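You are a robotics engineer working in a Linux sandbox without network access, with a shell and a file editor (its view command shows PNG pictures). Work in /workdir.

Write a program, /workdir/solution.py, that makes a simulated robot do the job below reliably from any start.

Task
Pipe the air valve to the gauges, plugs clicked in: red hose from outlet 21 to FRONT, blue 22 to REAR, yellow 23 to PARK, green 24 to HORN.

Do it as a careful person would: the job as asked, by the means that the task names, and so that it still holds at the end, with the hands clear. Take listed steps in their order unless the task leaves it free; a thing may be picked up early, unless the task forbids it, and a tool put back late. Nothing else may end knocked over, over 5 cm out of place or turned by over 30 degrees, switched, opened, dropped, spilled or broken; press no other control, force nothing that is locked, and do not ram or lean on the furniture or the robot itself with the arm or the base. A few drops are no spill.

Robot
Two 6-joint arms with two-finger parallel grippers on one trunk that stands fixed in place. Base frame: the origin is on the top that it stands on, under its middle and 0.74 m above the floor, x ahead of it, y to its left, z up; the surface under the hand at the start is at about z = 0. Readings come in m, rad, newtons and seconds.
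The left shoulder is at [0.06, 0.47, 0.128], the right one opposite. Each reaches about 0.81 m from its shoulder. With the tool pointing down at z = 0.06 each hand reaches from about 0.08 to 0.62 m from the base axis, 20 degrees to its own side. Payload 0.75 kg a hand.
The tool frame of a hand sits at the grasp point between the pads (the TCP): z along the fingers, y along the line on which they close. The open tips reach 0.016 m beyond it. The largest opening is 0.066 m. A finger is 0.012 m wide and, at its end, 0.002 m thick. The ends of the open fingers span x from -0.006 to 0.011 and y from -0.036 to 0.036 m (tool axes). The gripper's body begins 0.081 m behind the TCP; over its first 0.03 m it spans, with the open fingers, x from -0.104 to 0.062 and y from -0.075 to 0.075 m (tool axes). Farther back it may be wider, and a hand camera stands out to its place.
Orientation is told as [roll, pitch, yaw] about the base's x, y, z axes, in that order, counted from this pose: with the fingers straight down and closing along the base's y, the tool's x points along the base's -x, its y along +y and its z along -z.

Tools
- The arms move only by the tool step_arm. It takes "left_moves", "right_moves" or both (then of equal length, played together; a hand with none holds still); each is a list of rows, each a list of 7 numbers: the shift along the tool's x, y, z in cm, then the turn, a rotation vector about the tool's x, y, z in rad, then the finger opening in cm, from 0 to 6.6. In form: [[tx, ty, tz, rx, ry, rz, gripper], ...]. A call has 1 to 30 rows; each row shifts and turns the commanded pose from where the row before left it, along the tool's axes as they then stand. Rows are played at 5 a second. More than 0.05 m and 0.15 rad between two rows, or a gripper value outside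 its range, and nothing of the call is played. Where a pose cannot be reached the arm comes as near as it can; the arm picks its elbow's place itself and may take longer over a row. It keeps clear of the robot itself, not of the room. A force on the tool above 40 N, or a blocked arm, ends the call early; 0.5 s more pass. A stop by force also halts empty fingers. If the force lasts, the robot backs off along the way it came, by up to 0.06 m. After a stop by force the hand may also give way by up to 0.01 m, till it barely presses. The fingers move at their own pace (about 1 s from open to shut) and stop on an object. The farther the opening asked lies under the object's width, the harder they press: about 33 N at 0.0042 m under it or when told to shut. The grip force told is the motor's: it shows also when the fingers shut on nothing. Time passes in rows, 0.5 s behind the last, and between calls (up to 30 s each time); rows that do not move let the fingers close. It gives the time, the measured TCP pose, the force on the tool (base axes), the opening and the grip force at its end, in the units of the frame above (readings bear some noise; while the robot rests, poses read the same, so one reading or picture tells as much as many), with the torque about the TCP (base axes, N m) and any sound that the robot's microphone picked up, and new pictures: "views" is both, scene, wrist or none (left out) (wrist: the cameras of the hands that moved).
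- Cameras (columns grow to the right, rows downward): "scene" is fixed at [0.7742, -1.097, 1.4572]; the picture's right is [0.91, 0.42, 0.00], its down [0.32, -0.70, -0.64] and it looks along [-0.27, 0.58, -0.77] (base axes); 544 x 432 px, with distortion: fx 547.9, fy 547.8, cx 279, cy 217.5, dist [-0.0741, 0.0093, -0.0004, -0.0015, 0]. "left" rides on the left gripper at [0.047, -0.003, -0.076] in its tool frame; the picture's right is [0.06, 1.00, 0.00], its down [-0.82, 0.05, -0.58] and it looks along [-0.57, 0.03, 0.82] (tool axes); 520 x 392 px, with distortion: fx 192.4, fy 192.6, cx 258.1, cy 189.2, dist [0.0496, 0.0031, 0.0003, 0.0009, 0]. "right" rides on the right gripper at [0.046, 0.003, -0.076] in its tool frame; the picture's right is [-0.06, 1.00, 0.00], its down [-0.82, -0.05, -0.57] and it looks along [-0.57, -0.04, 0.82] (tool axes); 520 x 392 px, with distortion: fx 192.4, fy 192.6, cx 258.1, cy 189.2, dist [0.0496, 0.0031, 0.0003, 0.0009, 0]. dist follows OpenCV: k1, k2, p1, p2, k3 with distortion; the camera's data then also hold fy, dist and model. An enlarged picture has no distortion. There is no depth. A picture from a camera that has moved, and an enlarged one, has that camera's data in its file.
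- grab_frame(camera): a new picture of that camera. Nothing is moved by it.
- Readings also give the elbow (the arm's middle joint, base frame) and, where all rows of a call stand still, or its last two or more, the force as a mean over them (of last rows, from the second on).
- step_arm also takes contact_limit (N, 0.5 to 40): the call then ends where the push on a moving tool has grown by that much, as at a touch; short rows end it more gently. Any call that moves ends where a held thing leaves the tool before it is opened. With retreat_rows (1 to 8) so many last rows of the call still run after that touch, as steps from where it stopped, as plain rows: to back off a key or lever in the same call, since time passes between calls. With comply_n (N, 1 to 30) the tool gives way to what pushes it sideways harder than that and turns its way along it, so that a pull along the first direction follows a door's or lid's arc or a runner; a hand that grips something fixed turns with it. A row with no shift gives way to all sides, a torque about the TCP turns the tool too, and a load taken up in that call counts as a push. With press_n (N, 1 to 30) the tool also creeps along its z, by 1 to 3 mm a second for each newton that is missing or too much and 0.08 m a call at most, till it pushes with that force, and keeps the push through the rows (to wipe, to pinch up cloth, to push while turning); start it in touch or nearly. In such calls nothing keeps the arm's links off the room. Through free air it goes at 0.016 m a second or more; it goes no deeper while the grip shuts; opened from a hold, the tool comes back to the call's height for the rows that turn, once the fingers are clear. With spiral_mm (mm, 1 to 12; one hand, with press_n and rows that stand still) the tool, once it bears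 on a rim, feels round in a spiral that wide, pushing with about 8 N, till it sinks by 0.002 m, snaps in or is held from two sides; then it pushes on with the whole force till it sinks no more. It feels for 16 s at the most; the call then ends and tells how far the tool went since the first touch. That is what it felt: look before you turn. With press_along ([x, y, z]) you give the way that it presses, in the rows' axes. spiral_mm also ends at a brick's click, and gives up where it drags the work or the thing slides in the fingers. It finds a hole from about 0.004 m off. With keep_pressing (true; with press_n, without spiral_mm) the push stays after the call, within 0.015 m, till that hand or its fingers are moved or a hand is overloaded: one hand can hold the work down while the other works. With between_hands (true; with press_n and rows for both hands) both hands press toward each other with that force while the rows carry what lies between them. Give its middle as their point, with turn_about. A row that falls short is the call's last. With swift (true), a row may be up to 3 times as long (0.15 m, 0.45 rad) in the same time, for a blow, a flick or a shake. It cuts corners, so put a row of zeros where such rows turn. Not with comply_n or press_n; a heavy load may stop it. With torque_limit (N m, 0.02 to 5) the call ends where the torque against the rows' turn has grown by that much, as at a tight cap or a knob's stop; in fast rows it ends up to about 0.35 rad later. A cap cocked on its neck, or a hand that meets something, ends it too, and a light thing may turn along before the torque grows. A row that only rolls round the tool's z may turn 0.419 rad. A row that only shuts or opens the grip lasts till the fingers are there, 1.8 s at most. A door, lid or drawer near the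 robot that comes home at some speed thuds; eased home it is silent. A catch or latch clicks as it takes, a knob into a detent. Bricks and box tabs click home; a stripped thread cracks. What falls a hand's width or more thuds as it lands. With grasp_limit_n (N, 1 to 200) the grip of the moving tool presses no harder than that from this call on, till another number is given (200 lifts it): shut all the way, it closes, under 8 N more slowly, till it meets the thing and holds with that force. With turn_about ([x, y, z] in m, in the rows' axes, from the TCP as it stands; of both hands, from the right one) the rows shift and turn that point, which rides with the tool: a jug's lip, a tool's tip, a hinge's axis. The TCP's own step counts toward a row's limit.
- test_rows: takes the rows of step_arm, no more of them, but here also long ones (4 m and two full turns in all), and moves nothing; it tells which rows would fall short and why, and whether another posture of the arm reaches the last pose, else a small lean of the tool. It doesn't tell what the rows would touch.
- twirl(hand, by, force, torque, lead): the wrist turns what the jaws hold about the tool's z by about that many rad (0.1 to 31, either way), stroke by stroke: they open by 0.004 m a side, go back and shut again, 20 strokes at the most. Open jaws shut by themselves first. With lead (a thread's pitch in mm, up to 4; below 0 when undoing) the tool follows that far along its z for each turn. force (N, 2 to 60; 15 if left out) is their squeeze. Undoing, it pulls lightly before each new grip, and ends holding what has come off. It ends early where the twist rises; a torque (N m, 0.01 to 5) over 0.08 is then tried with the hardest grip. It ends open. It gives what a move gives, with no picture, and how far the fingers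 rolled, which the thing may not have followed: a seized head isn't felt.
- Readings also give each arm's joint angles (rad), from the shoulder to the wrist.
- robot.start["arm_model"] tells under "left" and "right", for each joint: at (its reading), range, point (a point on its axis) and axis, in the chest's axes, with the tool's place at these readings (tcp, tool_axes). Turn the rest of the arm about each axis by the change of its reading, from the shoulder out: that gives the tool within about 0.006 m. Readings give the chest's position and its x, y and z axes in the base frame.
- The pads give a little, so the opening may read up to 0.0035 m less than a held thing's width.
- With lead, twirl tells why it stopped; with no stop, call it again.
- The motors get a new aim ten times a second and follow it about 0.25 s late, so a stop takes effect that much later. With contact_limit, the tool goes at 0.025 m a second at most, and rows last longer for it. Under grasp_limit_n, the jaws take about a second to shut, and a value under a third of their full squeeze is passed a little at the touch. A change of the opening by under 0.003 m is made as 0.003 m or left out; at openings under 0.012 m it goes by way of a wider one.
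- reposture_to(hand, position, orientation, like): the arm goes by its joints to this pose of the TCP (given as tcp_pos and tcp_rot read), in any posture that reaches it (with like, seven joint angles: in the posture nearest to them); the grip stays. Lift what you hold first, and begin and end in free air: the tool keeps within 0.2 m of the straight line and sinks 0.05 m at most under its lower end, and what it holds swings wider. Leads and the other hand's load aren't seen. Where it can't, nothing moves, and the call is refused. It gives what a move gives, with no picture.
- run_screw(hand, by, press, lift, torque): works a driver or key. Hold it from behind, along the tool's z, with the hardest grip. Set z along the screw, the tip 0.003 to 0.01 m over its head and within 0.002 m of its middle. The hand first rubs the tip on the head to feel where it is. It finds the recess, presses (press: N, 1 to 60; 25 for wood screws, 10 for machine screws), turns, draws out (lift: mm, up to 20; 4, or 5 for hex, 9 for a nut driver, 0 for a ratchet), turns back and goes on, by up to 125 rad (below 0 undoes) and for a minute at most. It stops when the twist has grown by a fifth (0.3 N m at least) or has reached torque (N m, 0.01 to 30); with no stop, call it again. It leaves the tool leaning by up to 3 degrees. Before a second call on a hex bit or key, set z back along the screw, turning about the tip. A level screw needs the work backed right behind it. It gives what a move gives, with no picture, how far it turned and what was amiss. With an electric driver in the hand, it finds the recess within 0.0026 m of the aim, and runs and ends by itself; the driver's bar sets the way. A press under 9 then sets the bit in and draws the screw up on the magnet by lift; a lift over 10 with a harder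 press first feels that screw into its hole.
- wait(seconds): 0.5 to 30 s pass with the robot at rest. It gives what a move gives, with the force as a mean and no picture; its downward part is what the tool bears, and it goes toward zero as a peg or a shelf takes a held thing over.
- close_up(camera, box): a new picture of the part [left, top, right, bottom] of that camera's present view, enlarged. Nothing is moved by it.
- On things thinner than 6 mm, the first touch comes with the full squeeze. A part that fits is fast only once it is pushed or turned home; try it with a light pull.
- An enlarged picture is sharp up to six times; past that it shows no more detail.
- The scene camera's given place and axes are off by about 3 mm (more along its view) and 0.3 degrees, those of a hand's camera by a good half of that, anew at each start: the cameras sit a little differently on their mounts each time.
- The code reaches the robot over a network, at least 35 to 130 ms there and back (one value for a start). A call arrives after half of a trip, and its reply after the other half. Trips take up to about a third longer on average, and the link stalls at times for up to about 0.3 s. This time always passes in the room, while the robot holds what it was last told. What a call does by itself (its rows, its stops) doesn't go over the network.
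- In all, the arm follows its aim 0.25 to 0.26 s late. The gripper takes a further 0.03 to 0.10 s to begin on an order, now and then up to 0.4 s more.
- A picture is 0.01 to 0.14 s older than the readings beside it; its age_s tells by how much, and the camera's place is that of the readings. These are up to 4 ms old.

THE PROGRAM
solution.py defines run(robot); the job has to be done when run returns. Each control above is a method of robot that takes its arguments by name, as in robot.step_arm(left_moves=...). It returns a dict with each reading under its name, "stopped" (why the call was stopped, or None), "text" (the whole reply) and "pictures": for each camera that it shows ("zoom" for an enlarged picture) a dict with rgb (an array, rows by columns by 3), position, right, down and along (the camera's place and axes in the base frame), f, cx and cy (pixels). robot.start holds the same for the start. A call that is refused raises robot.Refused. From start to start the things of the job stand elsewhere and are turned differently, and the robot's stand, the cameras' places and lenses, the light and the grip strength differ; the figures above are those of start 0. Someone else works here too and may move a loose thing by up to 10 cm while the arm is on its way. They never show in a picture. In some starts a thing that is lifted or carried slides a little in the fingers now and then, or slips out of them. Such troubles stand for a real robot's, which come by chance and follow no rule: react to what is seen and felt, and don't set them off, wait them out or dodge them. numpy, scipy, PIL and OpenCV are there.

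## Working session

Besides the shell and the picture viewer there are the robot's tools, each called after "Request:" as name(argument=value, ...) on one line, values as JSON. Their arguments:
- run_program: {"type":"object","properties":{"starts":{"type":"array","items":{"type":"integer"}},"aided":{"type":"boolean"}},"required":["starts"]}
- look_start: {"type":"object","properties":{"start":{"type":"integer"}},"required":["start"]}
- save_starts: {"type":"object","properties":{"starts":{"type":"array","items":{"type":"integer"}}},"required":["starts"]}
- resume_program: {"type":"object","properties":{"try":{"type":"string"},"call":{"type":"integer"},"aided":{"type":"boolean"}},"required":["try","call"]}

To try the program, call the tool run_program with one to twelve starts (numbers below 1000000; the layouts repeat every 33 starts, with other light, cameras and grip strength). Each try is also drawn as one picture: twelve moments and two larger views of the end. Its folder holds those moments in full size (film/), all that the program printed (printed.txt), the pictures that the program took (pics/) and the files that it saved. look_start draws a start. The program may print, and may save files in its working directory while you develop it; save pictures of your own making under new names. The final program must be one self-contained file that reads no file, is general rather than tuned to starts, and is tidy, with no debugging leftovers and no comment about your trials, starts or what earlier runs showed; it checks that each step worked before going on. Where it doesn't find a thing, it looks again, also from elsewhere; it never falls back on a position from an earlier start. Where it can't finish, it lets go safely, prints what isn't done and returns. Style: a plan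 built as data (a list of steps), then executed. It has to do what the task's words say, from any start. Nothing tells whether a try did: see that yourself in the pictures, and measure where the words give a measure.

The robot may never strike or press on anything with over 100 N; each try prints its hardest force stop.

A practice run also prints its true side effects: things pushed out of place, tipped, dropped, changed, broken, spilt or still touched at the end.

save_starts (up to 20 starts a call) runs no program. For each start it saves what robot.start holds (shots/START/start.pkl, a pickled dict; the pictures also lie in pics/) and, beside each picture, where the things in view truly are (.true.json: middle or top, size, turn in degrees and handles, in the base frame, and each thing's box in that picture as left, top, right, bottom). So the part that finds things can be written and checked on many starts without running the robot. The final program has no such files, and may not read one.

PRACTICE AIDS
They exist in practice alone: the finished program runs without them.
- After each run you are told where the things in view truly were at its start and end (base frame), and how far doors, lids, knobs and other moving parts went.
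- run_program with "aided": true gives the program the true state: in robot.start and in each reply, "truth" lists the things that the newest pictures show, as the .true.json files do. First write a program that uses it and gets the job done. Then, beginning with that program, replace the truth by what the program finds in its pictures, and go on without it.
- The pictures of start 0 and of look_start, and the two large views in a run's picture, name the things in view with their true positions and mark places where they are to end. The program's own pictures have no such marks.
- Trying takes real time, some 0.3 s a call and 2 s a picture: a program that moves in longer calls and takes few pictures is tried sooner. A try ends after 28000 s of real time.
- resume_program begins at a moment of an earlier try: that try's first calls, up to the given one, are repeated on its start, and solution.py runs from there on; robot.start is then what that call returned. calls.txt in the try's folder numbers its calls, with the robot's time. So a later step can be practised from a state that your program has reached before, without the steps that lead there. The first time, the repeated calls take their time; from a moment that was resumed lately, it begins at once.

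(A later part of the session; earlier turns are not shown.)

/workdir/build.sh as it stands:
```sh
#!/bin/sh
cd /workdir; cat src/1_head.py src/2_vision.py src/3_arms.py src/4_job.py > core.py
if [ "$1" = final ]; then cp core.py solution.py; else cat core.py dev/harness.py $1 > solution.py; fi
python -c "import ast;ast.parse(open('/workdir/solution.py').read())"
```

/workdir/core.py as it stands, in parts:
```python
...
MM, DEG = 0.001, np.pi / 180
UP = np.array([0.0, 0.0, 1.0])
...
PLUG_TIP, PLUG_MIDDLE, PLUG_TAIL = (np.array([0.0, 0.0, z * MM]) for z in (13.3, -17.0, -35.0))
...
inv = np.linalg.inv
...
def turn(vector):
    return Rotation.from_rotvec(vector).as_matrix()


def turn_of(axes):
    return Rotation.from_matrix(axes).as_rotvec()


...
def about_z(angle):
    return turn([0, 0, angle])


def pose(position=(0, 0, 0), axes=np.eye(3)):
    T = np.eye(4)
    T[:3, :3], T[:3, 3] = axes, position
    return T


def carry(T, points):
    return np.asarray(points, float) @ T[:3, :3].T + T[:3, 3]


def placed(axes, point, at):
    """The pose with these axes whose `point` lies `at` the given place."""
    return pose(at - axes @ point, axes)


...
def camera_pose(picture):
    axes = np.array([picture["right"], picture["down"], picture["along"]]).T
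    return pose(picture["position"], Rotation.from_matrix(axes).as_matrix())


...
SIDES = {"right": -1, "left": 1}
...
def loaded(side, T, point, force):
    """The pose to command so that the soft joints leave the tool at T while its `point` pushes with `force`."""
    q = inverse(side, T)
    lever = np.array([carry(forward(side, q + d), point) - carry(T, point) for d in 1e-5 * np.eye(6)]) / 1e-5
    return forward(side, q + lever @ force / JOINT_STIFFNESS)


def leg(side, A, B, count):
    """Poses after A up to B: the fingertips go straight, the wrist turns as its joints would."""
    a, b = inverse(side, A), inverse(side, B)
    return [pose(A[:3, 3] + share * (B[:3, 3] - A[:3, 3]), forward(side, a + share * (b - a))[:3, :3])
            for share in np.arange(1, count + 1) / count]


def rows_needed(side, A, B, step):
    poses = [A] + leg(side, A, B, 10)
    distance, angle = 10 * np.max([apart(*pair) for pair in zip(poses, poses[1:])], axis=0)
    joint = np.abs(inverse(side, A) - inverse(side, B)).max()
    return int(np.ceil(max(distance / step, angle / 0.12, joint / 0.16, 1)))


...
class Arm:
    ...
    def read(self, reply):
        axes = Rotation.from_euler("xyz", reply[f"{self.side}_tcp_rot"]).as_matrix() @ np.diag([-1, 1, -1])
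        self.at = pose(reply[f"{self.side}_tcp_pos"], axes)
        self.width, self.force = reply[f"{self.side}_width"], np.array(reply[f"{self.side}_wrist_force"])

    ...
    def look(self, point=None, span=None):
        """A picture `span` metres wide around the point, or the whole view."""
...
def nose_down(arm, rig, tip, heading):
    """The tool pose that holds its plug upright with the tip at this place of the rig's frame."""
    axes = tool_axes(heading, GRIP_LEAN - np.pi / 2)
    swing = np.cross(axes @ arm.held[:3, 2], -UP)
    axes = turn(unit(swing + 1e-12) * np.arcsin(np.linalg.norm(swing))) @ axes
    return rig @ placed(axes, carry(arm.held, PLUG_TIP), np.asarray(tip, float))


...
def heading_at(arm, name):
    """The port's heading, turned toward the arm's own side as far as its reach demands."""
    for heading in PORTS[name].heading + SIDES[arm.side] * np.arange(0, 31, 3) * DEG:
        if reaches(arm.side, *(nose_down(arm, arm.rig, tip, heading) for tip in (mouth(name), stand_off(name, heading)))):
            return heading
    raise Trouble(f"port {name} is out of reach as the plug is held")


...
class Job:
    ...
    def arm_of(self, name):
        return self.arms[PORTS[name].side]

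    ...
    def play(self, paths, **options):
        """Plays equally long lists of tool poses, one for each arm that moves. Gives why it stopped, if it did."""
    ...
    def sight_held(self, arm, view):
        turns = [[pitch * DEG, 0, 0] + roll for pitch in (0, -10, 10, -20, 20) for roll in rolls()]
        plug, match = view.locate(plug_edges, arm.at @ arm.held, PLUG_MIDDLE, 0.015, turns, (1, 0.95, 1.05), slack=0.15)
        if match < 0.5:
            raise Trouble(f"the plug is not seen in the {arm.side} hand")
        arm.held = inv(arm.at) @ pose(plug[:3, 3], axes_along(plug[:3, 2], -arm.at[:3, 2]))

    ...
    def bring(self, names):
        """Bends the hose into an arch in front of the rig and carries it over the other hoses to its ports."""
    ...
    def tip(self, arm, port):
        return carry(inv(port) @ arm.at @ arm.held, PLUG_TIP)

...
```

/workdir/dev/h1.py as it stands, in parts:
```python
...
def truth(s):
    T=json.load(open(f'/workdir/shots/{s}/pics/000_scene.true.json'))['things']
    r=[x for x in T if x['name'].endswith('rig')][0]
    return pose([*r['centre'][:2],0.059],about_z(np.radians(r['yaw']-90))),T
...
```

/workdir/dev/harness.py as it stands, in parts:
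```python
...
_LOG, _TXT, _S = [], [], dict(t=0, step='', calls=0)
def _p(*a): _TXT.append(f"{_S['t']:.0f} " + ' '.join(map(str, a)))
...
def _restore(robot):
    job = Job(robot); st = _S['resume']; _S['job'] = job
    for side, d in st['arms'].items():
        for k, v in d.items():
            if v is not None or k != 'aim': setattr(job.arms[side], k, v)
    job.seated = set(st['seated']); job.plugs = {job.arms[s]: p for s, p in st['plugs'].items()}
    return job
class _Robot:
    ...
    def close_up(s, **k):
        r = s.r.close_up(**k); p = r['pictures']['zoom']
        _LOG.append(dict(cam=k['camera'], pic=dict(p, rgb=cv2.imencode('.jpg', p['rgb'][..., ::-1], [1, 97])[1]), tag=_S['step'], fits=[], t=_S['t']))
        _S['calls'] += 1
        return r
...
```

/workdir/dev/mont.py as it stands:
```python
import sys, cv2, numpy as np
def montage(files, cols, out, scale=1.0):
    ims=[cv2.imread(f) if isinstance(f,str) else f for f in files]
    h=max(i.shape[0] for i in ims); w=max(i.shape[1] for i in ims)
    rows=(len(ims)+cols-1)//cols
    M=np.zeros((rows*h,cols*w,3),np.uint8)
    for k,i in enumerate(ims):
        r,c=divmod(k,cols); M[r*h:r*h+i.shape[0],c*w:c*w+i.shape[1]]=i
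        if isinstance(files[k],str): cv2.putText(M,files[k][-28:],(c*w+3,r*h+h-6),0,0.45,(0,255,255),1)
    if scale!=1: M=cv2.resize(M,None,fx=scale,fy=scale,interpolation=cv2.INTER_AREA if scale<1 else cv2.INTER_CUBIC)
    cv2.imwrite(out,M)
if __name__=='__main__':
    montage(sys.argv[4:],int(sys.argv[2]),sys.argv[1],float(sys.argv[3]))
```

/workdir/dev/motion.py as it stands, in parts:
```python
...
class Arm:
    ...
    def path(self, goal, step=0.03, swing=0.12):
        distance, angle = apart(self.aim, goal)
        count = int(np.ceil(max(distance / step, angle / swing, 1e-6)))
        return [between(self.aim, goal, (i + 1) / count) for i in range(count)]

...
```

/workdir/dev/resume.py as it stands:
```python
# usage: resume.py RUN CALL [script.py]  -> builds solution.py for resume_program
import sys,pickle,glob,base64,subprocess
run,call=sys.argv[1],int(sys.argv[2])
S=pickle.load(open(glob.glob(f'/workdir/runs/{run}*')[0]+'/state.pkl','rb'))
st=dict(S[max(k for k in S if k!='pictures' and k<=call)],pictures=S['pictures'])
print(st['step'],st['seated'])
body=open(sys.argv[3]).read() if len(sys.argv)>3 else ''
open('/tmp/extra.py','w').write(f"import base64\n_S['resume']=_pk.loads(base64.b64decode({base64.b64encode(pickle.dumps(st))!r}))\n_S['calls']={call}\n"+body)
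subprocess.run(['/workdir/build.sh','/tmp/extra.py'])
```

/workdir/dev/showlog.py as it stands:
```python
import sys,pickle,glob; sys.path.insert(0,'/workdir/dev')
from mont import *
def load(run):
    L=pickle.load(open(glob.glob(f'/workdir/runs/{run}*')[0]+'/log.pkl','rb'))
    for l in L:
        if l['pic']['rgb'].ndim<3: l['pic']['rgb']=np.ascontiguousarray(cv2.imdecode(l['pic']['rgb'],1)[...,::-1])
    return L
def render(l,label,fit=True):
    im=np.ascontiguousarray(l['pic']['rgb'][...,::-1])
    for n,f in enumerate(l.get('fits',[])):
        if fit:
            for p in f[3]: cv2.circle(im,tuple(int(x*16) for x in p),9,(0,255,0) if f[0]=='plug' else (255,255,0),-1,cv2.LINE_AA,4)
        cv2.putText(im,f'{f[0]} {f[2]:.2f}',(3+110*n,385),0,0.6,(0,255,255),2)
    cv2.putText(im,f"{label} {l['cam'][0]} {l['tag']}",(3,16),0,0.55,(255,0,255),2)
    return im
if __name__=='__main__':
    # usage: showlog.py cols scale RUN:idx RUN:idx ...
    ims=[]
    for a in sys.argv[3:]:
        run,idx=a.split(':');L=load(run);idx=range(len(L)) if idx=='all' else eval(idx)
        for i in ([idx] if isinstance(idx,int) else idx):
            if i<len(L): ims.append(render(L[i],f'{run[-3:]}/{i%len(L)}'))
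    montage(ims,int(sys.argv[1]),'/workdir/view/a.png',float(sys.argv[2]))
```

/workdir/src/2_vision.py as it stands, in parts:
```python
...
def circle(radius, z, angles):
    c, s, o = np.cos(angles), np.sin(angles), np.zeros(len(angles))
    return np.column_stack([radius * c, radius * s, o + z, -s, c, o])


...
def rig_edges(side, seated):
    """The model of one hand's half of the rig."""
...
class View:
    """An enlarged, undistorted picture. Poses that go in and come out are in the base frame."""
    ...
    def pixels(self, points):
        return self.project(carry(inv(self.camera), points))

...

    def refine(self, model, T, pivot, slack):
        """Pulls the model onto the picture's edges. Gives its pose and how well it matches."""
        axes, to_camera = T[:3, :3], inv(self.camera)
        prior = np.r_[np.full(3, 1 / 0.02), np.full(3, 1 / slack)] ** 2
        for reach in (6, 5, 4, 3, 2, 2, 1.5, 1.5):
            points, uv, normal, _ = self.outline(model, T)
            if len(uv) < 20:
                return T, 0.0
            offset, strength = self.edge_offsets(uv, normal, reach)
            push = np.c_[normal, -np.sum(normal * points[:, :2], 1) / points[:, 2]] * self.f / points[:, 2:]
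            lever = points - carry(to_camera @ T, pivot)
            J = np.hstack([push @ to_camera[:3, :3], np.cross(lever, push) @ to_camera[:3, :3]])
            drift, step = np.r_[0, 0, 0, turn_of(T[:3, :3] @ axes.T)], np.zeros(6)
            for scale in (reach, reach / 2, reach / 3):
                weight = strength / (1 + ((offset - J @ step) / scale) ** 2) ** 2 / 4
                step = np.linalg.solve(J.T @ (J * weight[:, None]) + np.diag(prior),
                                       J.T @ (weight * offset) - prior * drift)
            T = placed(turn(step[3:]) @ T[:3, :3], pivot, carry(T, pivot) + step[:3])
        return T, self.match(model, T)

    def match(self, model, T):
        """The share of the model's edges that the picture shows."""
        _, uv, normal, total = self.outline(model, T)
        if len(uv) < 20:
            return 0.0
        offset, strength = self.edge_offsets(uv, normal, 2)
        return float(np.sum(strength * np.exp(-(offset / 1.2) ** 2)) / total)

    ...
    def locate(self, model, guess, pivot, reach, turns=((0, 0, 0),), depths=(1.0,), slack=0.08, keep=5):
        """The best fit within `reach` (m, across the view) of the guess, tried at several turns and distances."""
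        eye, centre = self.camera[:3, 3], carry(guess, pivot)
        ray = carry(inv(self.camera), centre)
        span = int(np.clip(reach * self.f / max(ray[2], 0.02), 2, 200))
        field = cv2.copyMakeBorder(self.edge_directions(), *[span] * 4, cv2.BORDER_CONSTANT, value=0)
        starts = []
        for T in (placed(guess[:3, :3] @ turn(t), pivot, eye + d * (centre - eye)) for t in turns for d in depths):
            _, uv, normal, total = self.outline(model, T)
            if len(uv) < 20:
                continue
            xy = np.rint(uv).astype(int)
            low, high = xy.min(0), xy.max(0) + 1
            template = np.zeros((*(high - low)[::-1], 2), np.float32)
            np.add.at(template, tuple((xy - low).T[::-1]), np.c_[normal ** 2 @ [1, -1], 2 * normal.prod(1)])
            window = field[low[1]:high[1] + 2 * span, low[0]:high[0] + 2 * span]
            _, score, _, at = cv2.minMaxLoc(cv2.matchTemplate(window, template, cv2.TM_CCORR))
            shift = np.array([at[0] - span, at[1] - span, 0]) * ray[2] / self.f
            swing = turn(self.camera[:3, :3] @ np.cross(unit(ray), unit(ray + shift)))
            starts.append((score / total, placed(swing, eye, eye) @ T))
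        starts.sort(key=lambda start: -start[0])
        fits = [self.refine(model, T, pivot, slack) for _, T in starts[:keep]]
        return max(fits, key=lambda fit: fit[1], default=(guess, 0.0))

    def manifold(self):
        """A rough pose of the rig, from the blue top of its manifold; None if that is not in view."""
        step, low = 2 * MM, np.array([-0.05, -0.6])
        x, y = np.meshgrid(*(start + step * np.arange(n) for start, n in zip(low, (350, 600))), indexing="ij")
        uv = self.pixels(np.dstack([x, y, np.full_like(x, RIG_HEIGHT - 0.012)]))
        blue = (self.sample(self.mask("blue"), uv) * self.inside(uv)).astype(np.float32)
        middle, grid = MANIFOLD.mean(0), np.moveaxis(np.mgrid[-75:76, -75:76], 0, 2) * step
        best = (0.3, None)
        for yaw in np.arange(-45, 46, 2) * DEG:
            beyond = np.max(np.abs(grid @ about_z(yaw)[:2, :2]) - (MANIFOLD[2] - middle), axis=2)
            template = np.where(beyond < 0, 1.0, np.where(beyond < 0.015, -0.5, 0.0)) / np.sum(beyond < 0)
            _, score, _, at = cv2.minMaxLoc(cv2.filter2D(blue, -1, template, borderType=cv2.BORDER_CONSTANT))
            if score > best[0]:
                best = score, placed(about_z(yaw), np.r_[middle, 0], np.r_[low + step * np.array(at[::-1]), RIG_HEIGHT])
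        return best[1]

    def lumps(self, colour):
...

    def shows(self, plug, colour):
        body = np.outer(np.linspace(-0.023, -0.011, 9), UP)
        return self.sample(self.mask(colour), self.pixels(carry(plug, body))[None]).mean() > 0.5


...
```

Request:
resume_program(try="023_start0", call=121)

```text
start 0: the program ran to its end; ended at 319 s after 17 calls; force stops 0; side effects: air blue hose b is still touched; picture: runs/024_start0/film.png
truly, at the start (base frame, m): red air hose middle [0.403, 0.028, 0.016]; red hose plug middle [0.418, -0.225, 0.019], turned -86.0 degrees; red hose plug middle [0.39, 0.281, 0.019], turned -85.0 degrees; blue air hose middle [0.483, 0.033, 0.016]; blue hose plug middle [0.498, -0.22, 0.019], turned -86.0 degrees; blue hose plug middle [0.47, 0.286, 0.019], turned -85.0 degrees; yellow air hose middle [0.367, -0.038, 0.016]; yellow hose plug middle [0.381, -0.291, 0.019], turned -86.0 degrees; yellow hose plug middle [0.353, 0.215, 0.019], turned -85.0 degrees; green air hose middle [0.446, -0.033, 0.016]; green hose plug middle [0.461, -0.286, 0.019], turned -86.0 degrees; green hose plug middle [0.433, 0.22, 0.019], turned -85.0 degrees; air valve test rig middle [0.26, -0.012, 0.058], turned 93.0 degrees; air valve job board middle [0.347, -0.007, 0.006], turned 93.0 degrees
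truly, at the end (base frame, m): red air hose middle [0.291, -0.047, 0.195]; red hose plug middle [0.3, -0.159, 0.07], turned 92.0 degrees; red hose plug middle [0.277, 0.065, 0.07], turned 103.0 degrees; blue air hose middle [0.282, 0.038, 0.188]; blue hose plug middle [0.271, 0.175, 0.07], turned 113.0 degrees; yellow air hose middle [0.367, -0.038, 0.016]; yellow hose plug middle [0.381, -0.291, 0.019], turned -83.0 degrees; yellow hose plug middle [0.353, 0.215, 0.019], turned -89.0 degrees; green air hose middle [0.445, -0.034, 0.016]; green hose plug middle [0.461, -0.287, 0.019], turned -86.0 degrees; green hose plug middle [0.425, 0.218, 0.019], turned -85.0 degrees; air valve test rig middle [0.259, -0.011, 0.058], turned 93.0 degrees; air valve job board middle [0.347, -0.007, 0.006], turned 93.0 degrees
seated 3 real 79
```

```bash
cd /workdir && cat $(ls -d runs/* | tail -1)/trace.txt | cut -c1-200
```

```text
0 port axis [-0.7 -2.4] plug axis [0.8 2.3]
282 push 16 tilt [0. 0.] tip [-0.7  1.9 -6.8] F [-1.9  3.9 18.3] w 0.0134 axis [ 0.2 -0.3]
282     pic 0 plug q 0.79 d [0.3 0.6 0.1] rot [ -2.6   0.4 -29.4]
282    held tip shift [-0.4 -0.9 -0.1] rot [ 3.  -0.4  0.3]
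285 push 16 tilt [3. 0.] tip [ 0.1  2.8 -8.4] F [-0.3  0.6 14.5] w 0.0134 axis [0.1 3.3]
289 push 16 tilt [-3.  0.] tip [-1.9 -0.5 -9.1] F [ 2.6 -6.5 11.6] w 0.0134 axis [-0.1 -3.1]
292 push 16 tilt [0. 3.] tip [-1.6  0.6 -9.4] F [-0.1 -2.5 16. ] w 0.0134 axis [-2.9 -0. ]
295 push 16 tilt [ 0. -3.] tip [-0.3  0.1 -9.9] F [ 0.9 -4.3 13.3] w 0.0134 axis [ 2.7 -0. ]
298 push 16 tilt [0. 0.] tip [ -1.    0.6 -11. ] F [ 0.9 -3.4 13.8] w 0.0134 axis [0.3 0.4]
298     pic 1 plug q 0.74 d [ 0.1 -0.2  0.4] rot [  2.7   1.4 -30.5]
298    held tip shift [-0.2  0.9 -0.4] rot [-2.2 -0.2  0.2]
302 push 16 tilt [6. 0.] tip [  0.8   2.9 -11.8] F [-0.3 -0.1 14.3] w 0.0134 axis [0.2 6.2]
305   !! call 131  ['heard: snap']
305 push 16 tilt [-6.  0.] tip [ -2.9  -2.3 -13. ] F [ 3.  -8.8 10.3] w 0.0134 axis [-0.4 -5.7]
309 push 16 tilt [0. 6.] tip [ -2.8   1.  -14. ] F [-0.8 -1.1 14.7] w 0.0134 axis [-5.4  0.2]
312 push 16 tilt [ 0. -6.] tip [  0.7   0.1 -14. ] F [ 3.8 -3.4 15.8] w 0.0138 axis [4.9 0. ]
315 push 16 tilt [0. 0.] tip [ -1.1   1.  -15.2] F [ 0.6 -2.9 14.4] w 0.0134 axis [0.1 0. ]
315     pic 2 plug q 0.69 d [ 0.1 -0.3  2.1] rot [  0.9   1.6 -29.6]
315    held tip shift [-0.1  0.1 -2.1] rot [-0.5  0.3 -0.2]
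319 push 20 tilt [0. 0.] tip [ -1.1   1.  -15.1] F [-0.8  0.1 20.4] w 0.0134 axis [-0.  -0.1]
319     pic 3 plug q 0.71 d [0.2 0.2 2.5] rot [ -2.8   1.  -29.5]
319    held tip shift [-0.1 -1.3 -2.6] rot [ 3.1  0.1 -0.1]
```

```bash
cd /workdir
cat > dev/t2.py <<'EOF'
import sys; sys.path.insert(0,'/workdir/dev')
from h1 import *
from showlog import load
np.set_printoptions(precision=1, suppress=True, linewidth=200)
for run in sys.argv[1:]:
    L=load(run); s=int(run.split('start')[1])%33; W,_=truth(s); S=pickle.load(open(f'/workdir/runs/{run}/state.pkl','rb'))
    P=[];M=[]
    for l in L:
        if not l['tag'].startswith('survey') or not l['fits']: continue
        f=l['fits'][0]; T=f[1]; m=f[5]; cam=camera_pose(l['pic']); tcp=(cam@inv(S[0]['arms'][l['cam']]['mount']))[:3,3]
        c=turn(np.cross(T[:3,2],UP)); T2=placed(c,tcp,tcp)@T
        print(run,l['cam'],'q %.2f'%f[2],'plain',(carry(T,m)-carry(W,m))*1000,'levelled',(carry(T2,m)-carry(W,m))*1000,'rot',np.degrees(turn_of((T@inv(W))[:3,:3])))
        P.append(carry(T2,m));M.append(m)
    a=lambda d:np.degrees(np.arctan2(d[1],d[0]))
    print('   yaw err by baseline %.1f'%(a(P[1]-P[0])-a(W[:3,:3]@(M[1]-M[0]))))
EOF
python dev/t2.py 023_start8 023_start0 023_start7 023_start10; grep -A3 "STEP bring" runs/023_start7/trace.txt
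```

```text
023_start8 right q 0.81 plain [-1.   0.1 -3. ] levelled [-1.5  0.2 -2.9] rot [-0.  -0.2  2.5]
023_start8 left q 0.74 plain [-4.6 -2.2 -0. ] levelled [-5.1 -0.3 -0. ] rot [-0.8 -0.2 -0.4]
   yaw err by baseline 0.9
023_start0 right q 0.82 plain [ 3.2 -2.5 -3.8] levelled [ 1.4 -2.5 -3.4] rot [-0.  -0.7  1.1]
023_start0 left q 0.74 plain [ 4.2  7.3 -0.6] levelled [-3.1  1.7  0.5] rot [ 2.2 -2.9  0.5]
   yaw err by baseline 1.2
023_start7 right q 0.79 plain [-2.9 -3.9  1.9] levelled [ -2.9 -12.2   0.7] rot [ 3.5 -0.1  3.9]
023_start7 left q 0.70 plain [11.4  2.4 -4.6] levelled [-5.3 -4.6 -4.3] rot [ 2.8 -6.5 -1. ]
   yaw err by baseline 0.7
023_start10 right q 0.69 plain [-6.9  2.5  2. ] levelled [-11.6 -16.1  -2.7] rot [ 7.6 -1.9 -0. ]
023_start10 left q 0.51 plain [ 2.8 15.7  6.9] levelled [-1.8 -9.4 -1.5] rot [10.6 -2.2  2.2]
   yaw err by baseline -2.2
45 STEP bring ['21', 'FRONT'] call 28
54     moved right [ 0.7 -3.4  4.7]
54     moved left [1.5 2.4 4.6]
54 STEP seat 21 call 30
```

```bash
cd /workdir && cat > dev/x4.py <<'EOF'
def _run(R):
    job=_restore(R); name='REAR'; arm=job.arm_of(name); heading=heading_at(arm,name)
    port=_S['resume']['port']; port=port@pose([-0.0014,-0.0016,0])
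    tipp=carry(arm.held,PLUG_TIP)
    def push(f,rock):
        z=min(job.tip(arm,port)[2],0)*UP; path=[]
        n=19
        for i in range(n):
            env=min(1,(i+1)/2,(n-1-i)/5)
            tilt=turn(about_z(i*np.pi/6)@[rock*DEG*env,0,0])
            T=loaded(arm.side,nose_down(arm,port@pose(z,tilt),(0,0,0),heading),tipp,-f*port[:3,2])
            path.append(pose(about_z(-i*np.pi/3.5)@[0.003*min(1,(n-1-i)/5),0,0])@T)
        job.play({arm:leg(arm.side,arm.aim,path[0],rows_needed(arm.side,arm.aim,path[0],0.01))+path[1:]})
        _p(f'push {f} rock',rock,'tip',job.tip(arm,port)*1000,'F',arm.force,'w',arm.width,'axis',np.degrees((inv(port)@arm.at@arm.held)[:2,2]))
    def see():
        h=arm.held.copy(); job.sight_held(arm,arm.look(carry(arm.at@arm.held,PLUG_TIP),0.135))
        _p('   held tip shift',(carry(inv(h)@arm.held,PLUG_TIP)-PLUG_TIP)*1000,'rot',np.degrees(turn_of((inv(h)@arm.held)[:3,:3]))); arm.held=h
    for f in (13,16,19,22,25,28):
        push(f,4)
        if job.snapped: break
    see()
EOF
python dev/resume.py 023_start0 121 dev/x4.py
```

```text
seat REAR {'FRONT', '22', '21'}
```

Request:
resume_program(try="023_start0", call=121)

```text
start 0: the program ran to its end; ended at 292 s after 5 calls; force stops 0; side effects: air blue hose b is still touched; picture: runs/025_start0/film.png
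truly, at the start (base frame, m): red air hose middle [0.403, 0.028, 0.016]; red hose plug middle [0.418, -0.225, 0.019], turned -86.0 degrees; red hose plug middle [0.39, 0.281, 0.019], turned -85.0 degrees; blue air hose middle [0.483, 0.033, 0.016]; blue hose plug middle [0.498, -0.22, 0.019], turned -86.0 degrees; blue hose plug middle [0.47, 0.286, 0.019], turned -85.0 degrees; yellow air hose middle [0.367, -0.038, 0.016]; yellow hose plug middle [0.381, -0.291, 0.019], turned -86.0 degrees; yellow hose plug middle [0.353, 0.215, 0.019], turned -85.0 degrees; green air hose middle [0.446, -0.033, 0.016]; green hose plug middle [0.461, -0.286, 0.019], turned -86.0 degrees; green hose plug middle [0.433, 0.22, 0.019], turned -85.0 degrees; air valve test rig middle [0.26, -0.012, 0.058], turned 93.0 degrees; air valve job board middle [0.347, -0.007, 0.006], turned 93.0 degrees
truly, at the end (base frame, m): red air hose middle [0.292, -0.047, 0.195]; red hose plug middle [0.3, -0.16, 0.07], turned 92.0 degrees; red hose plug middle [0.277, 0.065, 0.07], turned 103.0 degrees; blue air hose middle [0.282, 0.038, 0.188]; blue hose plug middle [0.271, 0.175, 0.07], turned 113.0 degrees; yellow air hose middle [0.367, -0.038, 0.016]; yellow hose plug middle [0.381, -0.291, 0.019], turned -84.0 degrees; yellow hose plug middle [0.353, 0.215, 0.019], turned -87.0 degrees; green air hose middle [0.445, -0.034, 0.016]; green hose plug middle [0.461, -0.287, 0.019], turned -86.0 degrees; green hose plug middle [0.425, 0.218, 0.019], turned -84.0 degrees; air valve test rig middle [0.259, -0.011, 0.058], turned 93.0 degrees; air valve job board middle [0.347, -0.007, 0.006], turned 93.0 degrees
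seated 3 real 39
```

```bash
cd /workdir && cat $(ls -d runs/* | tail -1)/trace.txt | cut -c1-200
cat > dev/x5.py <<'EOF'
def _run(R):
    job=_restore(R); arm=job.arms['left']; play=job.play
    def slow(paths,**k):
        for i in range(0,14,2):
            play({a:p[i:i+2] for a,p in paths.items()},**k)
            for a in job.arms.values():
                h=a.held.copy()
                try: job.sight_held(a,a.look(carry(a.at@a.held,PLUG_MIDDLE),0.12))
                except Trouble: pass
                _p(i+2,a.side,'at',a.at[:3,3]*1000,'aim err',(a.at[:3,3]-a.aim[:3,3])*1000,'F',a.force,'w',a.width,'shift',(carry(inv(h)@a.held,PLUG_MIDDLE)-PLUG_MIDDLE)*1000,'rot',np.degrees(turn_of((inv(h)@a.held)[:3,:3]))); a.held=h
            _p('  tails apart',np.linalg.norm(np.subtract(*[carry(a.at@a.held,PLUG_TAIL) for a in job.arms.values()])).round(4))
    _p('  tails apart',np.linalg.norm(np.subtract(*[carry(a.at@a.held,PLUG_TAIL) for a in job.arms.values()])).round(4))
    job.play=slow
    job.bring(['21','FRONT'])
EOF
python dev/resume.py 023_start8 27 dev/x5.py
```

```text
283 push 13 rock 4 tip [-0.8  1.3 -9.4] F [ 1.4 -1.5  9. ] w 0.0134 axis [-0.2  0.3]
287 push 16 rock 4 tip [ -0.9   1.2 -12.1] F [ 0.2 -0.3 13.5] w 0.0134 axis [-0.5  0.2]
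292   !! call 124  ['heard: snap']
292 push 19 rock 4 tip [ -1.1   1.4 -15.2] F [ 0.5 -3.2 13.1] w 0.0134 axis [-0.2  0.4]
292     pic 0 plug q 0.70 d [ 0.1 -0.4  2.1] rot [  0.8   1.1 -29.9]
292    held tip shift [-0.4 -0.1 -2.1] rot [-0.5 -0.4  0.3]
bring ['21', 'FRONT'] set()
```

Request:
resume_program(try="023_start8", call=27)

```text
start 8: the program ran to its end; ended at 47 s after 8 calls; force stops 0; side effects: air red hose a is still touched; picture: runs/026_start8/film.png
truly, at the start (base frame, m): red air hose middle [0.378, -0.034, 0.016]; red hose plug middle [0.383, -0.287, 0.019], turned -88.0 degrees; red hose plug middle [0.375, 0.22, 0.019], turned -87.0 degrees; blue air hose middle [0.458, -0.033, 0.016]; blue hose plug middle [0.463, -0.286, 0.019], turned -88.0 degrees; blue hose plug middle [0.455, 0.221, 0.019], turned -88.0 degrees; yellow air hose middle [0.339, -0.098, 0.016]; yellow hose plug middle [0.344, -0.352, 0.019], turned -88.0 degrees; yellow hose plug middle [0.336, 0.155, 0.019], turned -88.0 degrees; green air hose middle [0.419, -0.097, 0.016]; green hose plug middle [0.424, -0.351, 0.019], turned -88.0 degrees; green hose plug middle [0.416, 0.156, 0.019], turned -88.0 degrees; air valve test rig middle [0.233, -0.068, 0.058], turned 91.0 degrees; air valve job board middle [0.321, -0.067, 0.006], turned 91.0 degrees
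truly, at the end (base frame, m): red air hose middle [0.375, -0.03, 0.039]; red hose plug middle [0.379, -0.277, 0.063], turned 134.0 degrees; red hose plug middle [0.348, 0.219, 0.02], turned -1.0 degrees; blue air hose middle [0.458, -0.033, 0.016]; blue hose plug middle [0.463, -0.286, 0.019], turned -88.0 degrees; blue hose plug middle [0.455, 0.221, 0.019], turned -88.0 degrees; yellow air hose middle [0.339, -0.098, 0.016]; yellow hose plug middle [0.344, -0.352, 0.019], turned -88.0 degrees; yellow hose plug middle [0.336, 0.155, 0.019], turned -88.0 degrees; green air hose middle [0.419, -0.097, 0.016]; green hose plug middle [0.424, -0.351, 0.019], turned -88.0 degrees; green hose plug middle [0.416, 0.156, 0.019], turned -88.0 degrees; air valve job board middle [0.321, -0.067, 0.006], turned 91.0 degrees; air valve test rig middle [0.233, -0.068, 0.058], turned 91.0 degrees
47s [bring ['21', 'FRONT']] the plug slipped out of the left hand
EXC Trouble('the plug slipped out of the left hand')
seated 0 real 12
```

```bash
cd /workdir && cat $(ls -d runs/* | tail -1)/trace.txt | cut -c1-220
```

```text
0   tails apart 0.4577
0 STEP bring ['21', 'FRONT'] call 27
42     pic 0 plug q 0.87 d [-0.  0. -0.] rot [-0.1  2.3 -0. ]
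42 2 right at [ 381.8 -268.5   50.2] aim err [-2.  -4.9 -6.6] F [ 0.9 -0.3 -1.3] w 0.0152 shift [-0. -0. -0.] rot [ 0.1  0.1 -0.1]
42     pic 1 plug q 0.84 d [ 0.   0.6 -0.8] rot [-1.5  2.   0. ]
42 2 left at [372.7 198.5  45.3] aim err [-0.8  3.4 -8.2] F [-0.3 -0.2 -1.6] w 0.0152 shift [-0.  -0.8  0.5] rot [ 1.4 -0.   0. ]
42   tails apart 0.4557
44     pic 2 plug q 0.88 d [-0.  -0.  -0.2] rot [-0.5  2.2  0.3]
44 4 right at [ 381.5 -266.    63. ] aim err [-2.9 -3.  -7.1] F [ 0.2  0.2 -1.8] w 0.0152 shift [ 0.  -0.2  0.1] rot [-0.4  0.  -0. ]
44     pic 3 plug q 0.81 d [-0.   0.3 -0.6] rot [-1.8  2.  -0.1]
44 4 left at [373.5 191.3  61.6] aim err [-0.3 -1.2 -5.2] F [ 2.1 -2.4 -0.2] w 0.0152 shift [-0.  -0.6  0.4] rot [ 1.8 -0.   0. ]
44   tails apart 0.4434
47   !! call 34 stopped in row 2 (left hand): the held thing left the tool; the commanded pose is now the measured one []
47 TROUBLE the plug slipped out of the left hand
47 Traceback (most recent call last):
  File "solution.py", line 899, in run
    try: _run(R)
         ~~~~^^^
  File "solution.py", line 927, in _run
    job.bring(['21','FRONT'])
    ~~~~~~~~~^^^^^^^^^^^^^^^^
  File "solution.py", line 837, in g
    r = f(*a, **k)
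  File "solution.py", line 745, in bring
    self.move(routes, step=0.025)
    ~~~~~~~~~^^^^^^^^^^^^^^^^^^^^
  File "solution.py", line 837, in g
    r = f(*a, **k)
  File "solution.py", line 562, in move
    return self.play({arm: path[1:] for arm, path in paths.items()}, **options)
           ~~~~~~~~~^^^^^^^^^^^^^^^^^^^^^^^^^^^^^^^^^^^^^^^^^^^^^^^^^^^^^^^^^^^
  File "solution.py", line 918, in slow
    play({a:p[i:i+2] for a,p in paths.items()},**k)
    ~~~~^^^^^^^^^^^^^^^^^^^^^^^^^^^^^^^^^^^^^^^^^^^
  File "solution.py", line 550, in play
    raise Trouble(f"the plug slipped out of the {arm.side} hand")
<run_path>.Trouble: the plug slipped out of the left hand
```

```bash
cd /workdir && cat > dev/x5.py <<'EOF'
def _run(R):
    job=_restore(R); arm=job.arms['left']
    for i in range(12):
        try: job.play({a:[pose([0,-SIDES[a.side]*0.002*(i<3),0.008])@a.aim] for a in job.arms.values()})
        except Trouble:
            arm.look(); job.arms['right'].look(); R.close_up(camera='scene',box=[250,100,480,280]); raise
        for a in job.arms.values():
            _p(i,a.side,'at',a.at[:3,3]*1000,'F',a.force,'w',a.width)
EOF
python dev/resume.py 023_start8 27 dev/x5.py
```

```text
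bring ['21', 'FRONT'] set()
```

Request:
resume_program(try="023_start8", call=27)

```text
start 8: the program ran to its end; ended at 47 s after 12 calls; force stops 0; side effects: air red hose a is still touched; picture: runs/027_start8/film.png
truly, at the start (base frame, m): red air hose middle [0.378, -0.034, 0.016]; red hose plug middle [0.383, -0.287, 0.019], turned -88.0 degrees; red hose plug middle [0.375, 0.22, 0.019], turned -87.0 degrees; blue air hose middle [0.458, -0.033, 0.016]; blue hose plug middle [0.463, -0.286, 0.019], turned -88.0 degrees; blue hose plug middle [0.455, 0.221, 0.019], turned -88.0 degrees; yellow air hose middle [0.339, -0.098, 0.016]; yellow hose plug middle [0.344, -0.352, 0.019], turned -88.0 degrees; yellow hose plug middle [0.336, 0.155, 0.019], turned -88.0 degrees; green air hose middle [0.419, -0.097, 0.016]; green hose plug middle [0.424, -0.351, 0.019], turned -88.0 degrees; green hose plug middle [0.416, 0.156, 0.019], turned -88.0 degrees; air valve test rig middle [0.233, -0.068, 0.058], turned 91.0 degrees; air valve job board middle [0.321, -0.067, 0.006], turned 91.0 degrees
truly, at the end (base frame, m): red air hose middle [0.379, -0.035, 0.031]; red hose plug middle [0.383, -0.285, 0.071], turned -136.0 degrees; red hose plug middle [0.376, 0.217, 0.019], turned -89.0 degrees; blue air hose middle [0.458, -0.033, 0.016]; blue hose plug middle [0.463, -0.286, 0.019], turned -88.0 degrees; blue hose plug middle [0.455, 0.221, 0.019], turned -89.0 degrees; yellow air hose middle [0.339, -0.098, 0.016]; yellow hose plug middle [0.344, -0.352, 0.019], turned -88.0 degrees; yellow hose plug middle [0.336, 0.155, 0.019], turned -88.0 degrees; green air hose middle [0.419, -0.097, 0.016]; green hose plug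 middle [0.424, -0.351, 0.019], turned -88.0 degrees; green hose plug middle [0.416, 0.156, 0.019], turned -88.0 degrees; air valve job board middle [0.321, -0.067, 0.006], turned 91.0 degrees; air valve test rig middle [0.233, -0.068, 0.058], turned 91.0 degrees
47s [] the plug slipped out of the left hand
EXC Trouble('the plug slipped out of the left hand')
seated 0 real 14
```

```bash
cd /workdir && grep -v "^ " $(ls -d runs/* | tail -1)/trace.txt | cut -c1-220
```

```text
42 0 right at [ 382.3 -270.2   29.6] F [-0.4 -0.1 -1.4] w 0.0152
42 0 left at [372.7 199.6  27.6] F [-0.5  0.3 -0.6] w 0.0152
42 1 right at [ 383.  -269.1   35.3] F [ 1.6  0.3 -2.3] w 0.0152
42 1 left at [372.6 198.8  32.4] F [-0.2  1.3 -1.6] w 0.0152
43 2 right at [ 383.9 -268.2   42.7] F [-1.1  0.  -1.5] w 0.0152
43 2 left at [372.7 198.2  38.3] F [-0.3 -0.1 -2.3] w 0.0152
44 3 right at [ 383.9 -267.1   51.6] F [ 0.4 -0.7 -1.7] w 0.0152
44 3 left at [372.3 197.9  45.8] F [-0.3  1.8 -1.7] w 0.0152
45 4 right at [ 382.7 -266.1   58.3] F [ 0.   0.4 -1.9] w 0.0152
45 4 left at [372.9 197.   53.4] F [ 0.4 -0.4 -1.5] w 0.0152
46 5 right at [ 382.4 -266.    67.3] F [ 0.2 -0.4 -1.5] w 0.0152
46 5 left at [372.6 197.2  61.1] F [ 0.2 -0.8 -1.7] w 0.0152
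46 6 right at [ 382.5 -265.8   75.4] F [ 0.  -0.1 -1.5] w 0.0152
46 6 left at [372.9 197.2  69.5] F [-0.2  0.  -1.7] w 0.0168
47   !! call 35 stopped in row 1 (left hand): the held thing left the tool; the commanded pose is now the measured one []
47 TROUBLE the plug slipped out of the left hand
47 Traceback (most recent call last):
<run_path>.Trouble: the plug slipped out of the left hand
```

```bash
cd /workdir
head -12 runs/023_start10/trace.txt; python dev/showlog.py 3 1.0 023_start10:"range(0,3)" 023_start7:"range(0,3)"
```

```text
0 STEP survey  call 0
2     moved right [ 1.3 -1.2  0.4]
2     moved left [ 0.   1.4 -0.7]
4     moved right [ 1.4 -2.6  1.2]
4     moved left [-0.2 -0.9 -0.3]
4     pic 1 rig q 0.69 d [ 6.3 48.2  2. ] rot [ 7.6 -1.9 -0. ]
4     pic 2 rig q 0.51 d [16.  61.3  6.9] rot [10.6 -2.2  2.2]
4 STEP find red ['21', 'FRONT'] call 5
9     moved right [ 1.   2.5 -3.8]
9     moved left [-3.7 -1.5 -4.4]
9     pic 4 plug q 0.80 d [ 0.2 -4.8  5.3] rot [90.4 -0.2 -1.5]
9     pic 4 plug q 0.80 d [ 0.  -0.   0.1] rot [-0. -0. -0.]
```

View /workdir/view/a.png

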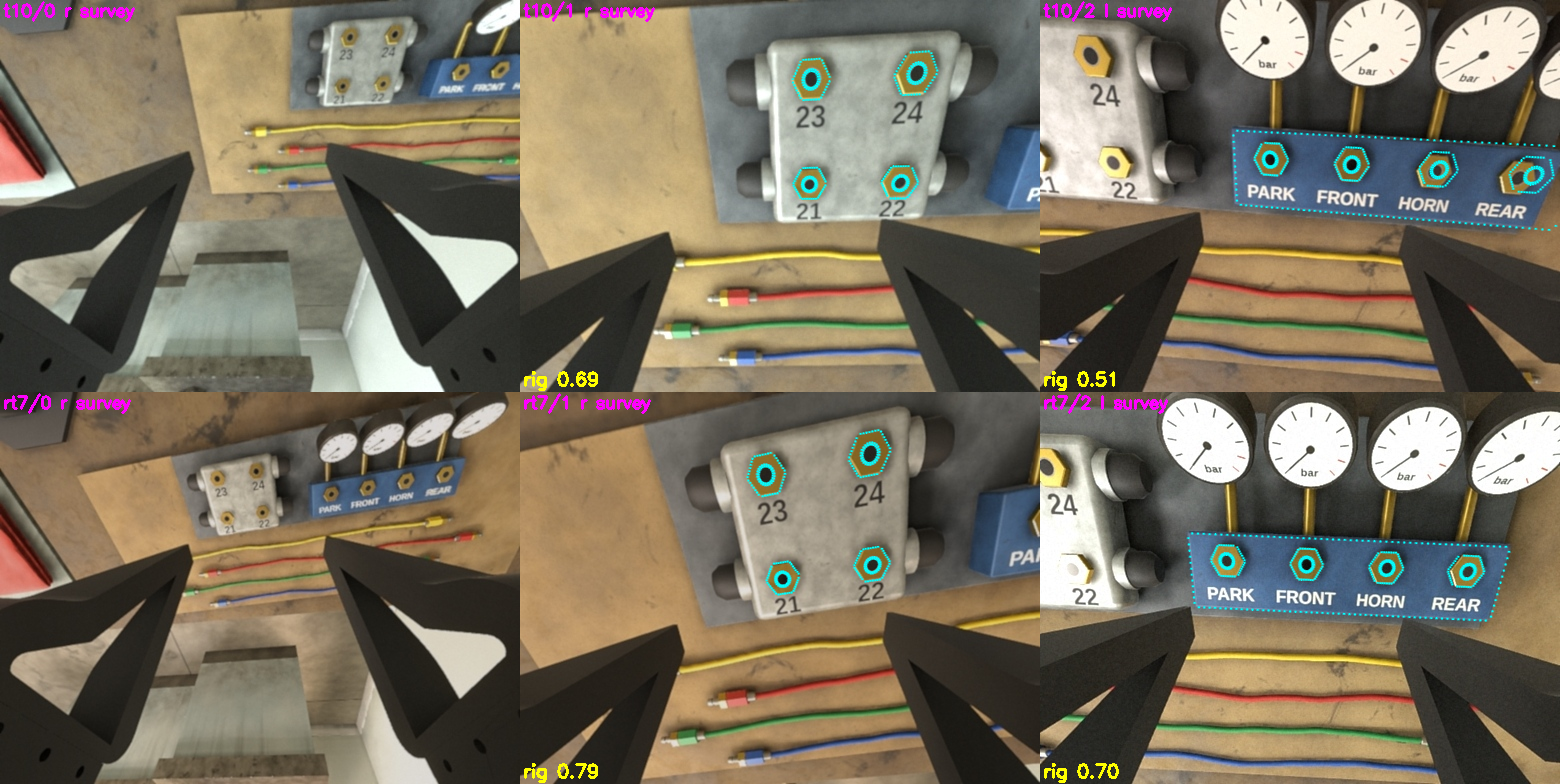

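```bash
cd /workdir && python - <<'EOF'
p='src/2_vision.py'; s=open(p).read()
s=s.replace('''    def refine(self, model, T, pivot, slack):
        """Pulls the model onto the picture's edges. Gives its pose and how well it matches."""
        axes, to_camera = T[:3, :3], inv(self.camera)
''','''    def refine(self, model, T, pivot, axes, slack):
        """Pulls the model onto the picture's edges, within about `slack` of these axes. Gives pose and match."""
        to_camera = inv(self.camera)
''')
s=s.replace('''            starts.append((score / total, placed(swing, eye, eye) @ T))
''','''            starts.append((score / total, placed(swing, eye, eye) @ T, T[:3, :3]))
''')
s=s.replace("fits = [self.refine(model, T, pivot, slack) for _, T in starts[:keep]]","fits = [self.refine(model, T, pivot, axes, slack) for _, T, axes in starts[:keep]]")
s=s.replace('''        """A rough pose of the rig, from the blue top of its manifold; None if that is not in view."""''','''        """How well the blue top of the manifold shows, and the rough pose of the rig that follows from it."""''')
s=s.replace("best = (0.3, None)","best = (0.0, None)").replace("        return best[1]\n","        return best\n")
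s=s.replace('''    def shows(self, plug, colour):''','''    def blank_out(self, plug):
        """Leaves the plug's own edges out of later fits."""
        for radius, ends in ((9.5 * MM, (0.5 * MM, -0.04)), (5 * MM, (0, PLUG_TIP[2]))):
            corners = np.vstack([circle(radius, z, np.arange(12) * np.pi / 6)[:, :3] for z in ends])
            cv2.fillConvexPoly(self.gain, cv2.convexHull(np.int32(self.pixels(carry(plug, corners)))), 0)

    def rig(self, side, seated, guess, pivot, reach):
        """The pose of one hand's half of the rig, as this view shows it, and its match."""
        wide = reach > 0.015
        turns = [yaw * DEG * UP for yaw in ((0, -2, 2, -4, 4, -6, 6) if wide else (0,))]
        depths = (1, 0.96, 1.04, 0.92, 1.08) if wide else (1, 0.98, 1.02)
        return self.locate(rig_edges(side, seated), guess, pivot, reach, turns, depths, slack=0.05)

    def shows(self, plug, colour):''')
open(p,'w').write(s)
EOF
cat > dev/t2.py <<'EOF'
import sys; sys.path.insert(0,'/workdir/dev')
from h1 import *
from showlog import load
np.set_printoptions(precision=1, suppress=True, linewidth=200)
for run in sys.argv[1:]:
    L=load(run); s=int(run.split('start')[1])%33; W,_=truth(s); S=pickle.load(open(f'/workdir/runs/023_start8/state.pkl','rb'))
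    P=[];M=[]
    for l in L:
        if not l['tag'].startswith('survey') or not l['fits']: continue
        f=l['fits'][0]; m=f[5]; v=View(l['pic']); T,q=v.rig(l['cam'],set(),f[4],m,0.06); cam=camera_pose(l['pic']); tcp=(cam@inv(S[0]['arms'][l['cam']]['mount']))[:3,3]
        c=turn(np.cross(T[:3,2],UP)); T2=placed(c,tcp,tcp)@T
        print(run,l['cam'],'q %.2f'%q,'plain',(carry(T,m)-carry(W,m))*1000,'levelled',(carry(T2,m)-carry(W,m))*1000,'rot',np.degrees(turn_of((T@inv(W))[:3,:3])))
        P.append(carry(T2,m));M.append(m)
    a=lambda d:np.degrees(np.arctan2(d[1],d[0]))
    print('   yaw err by baseline %.1f'%(a(P[1]-P[0])-a(W[:3,:3]@(M[1]-M[0]))))
EOF
python dev/t2.py 023_start8 023_start0 023_start7 023_start10 019_start5
```

```text
023_start8 right q 0.78 plain [-1.   0.1 -3.2] levelled [-1.4  0.9 -3.1] rot [-0.3 -0.1  2.5]
023_start8 left q 0.72 plain [-4.6 -2.3  0.1] levelled [-4.1 -0.7 -0.1] rot [-0.6  0.2 -0.4]
   yaw err by baseline 0.7
023_start0 right q 0.80 plain [ 3.1 -2.4 -4.2] levelled [ 1.4 -0.3 -3.8] rot [-0.8 -0.7  1.2]
023_start0 left q 0.72 plain [ 4.3  7.4 -0.6] levelled [-1.1  2.2  0. ] rot [ 2.  -2.1  0.5]
   yaw err by baseline 0.7
023_start7 right q 0.79 plain [-3.  -3.6  1.1] levelled [-1.2 -4.2  0.7] rot [0.3 0.8 4. ]
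023_start7 left q 0.69 plain [11.6  2.5 -4.3] levelled [ 0.9 -3.4 -4.8] rot [ 2.3 -4.1 -1. ]
   yaw err by baseline -0.5
023_start10 right q 0.78 plain [-6.9  3.   2.2] levelled [-3.3  0.3  0.6] rot [1.1 1.5 0.3]
023_start10 left q 0.70 plain [ 4.9 17.6  0.1] levelled [ 2.7  8.9 -3.4] rot [ 3.6 -0.9  0.7]
   yaw err by baseline -1.2
019_start5 right q 0.82 plain [-0.7 -5.1 -2.2] levelled [-0.4 -0.3 -1.8] rot [-2.   0.1 -2.1]
019_start5 left q 0.73 plain [ 1.5 10.8 -0.1] levelled [-1.8  6.6 -0. ] rot [ 1.7 -1.3  0.6]
   yaw err by baseline 0.5
```

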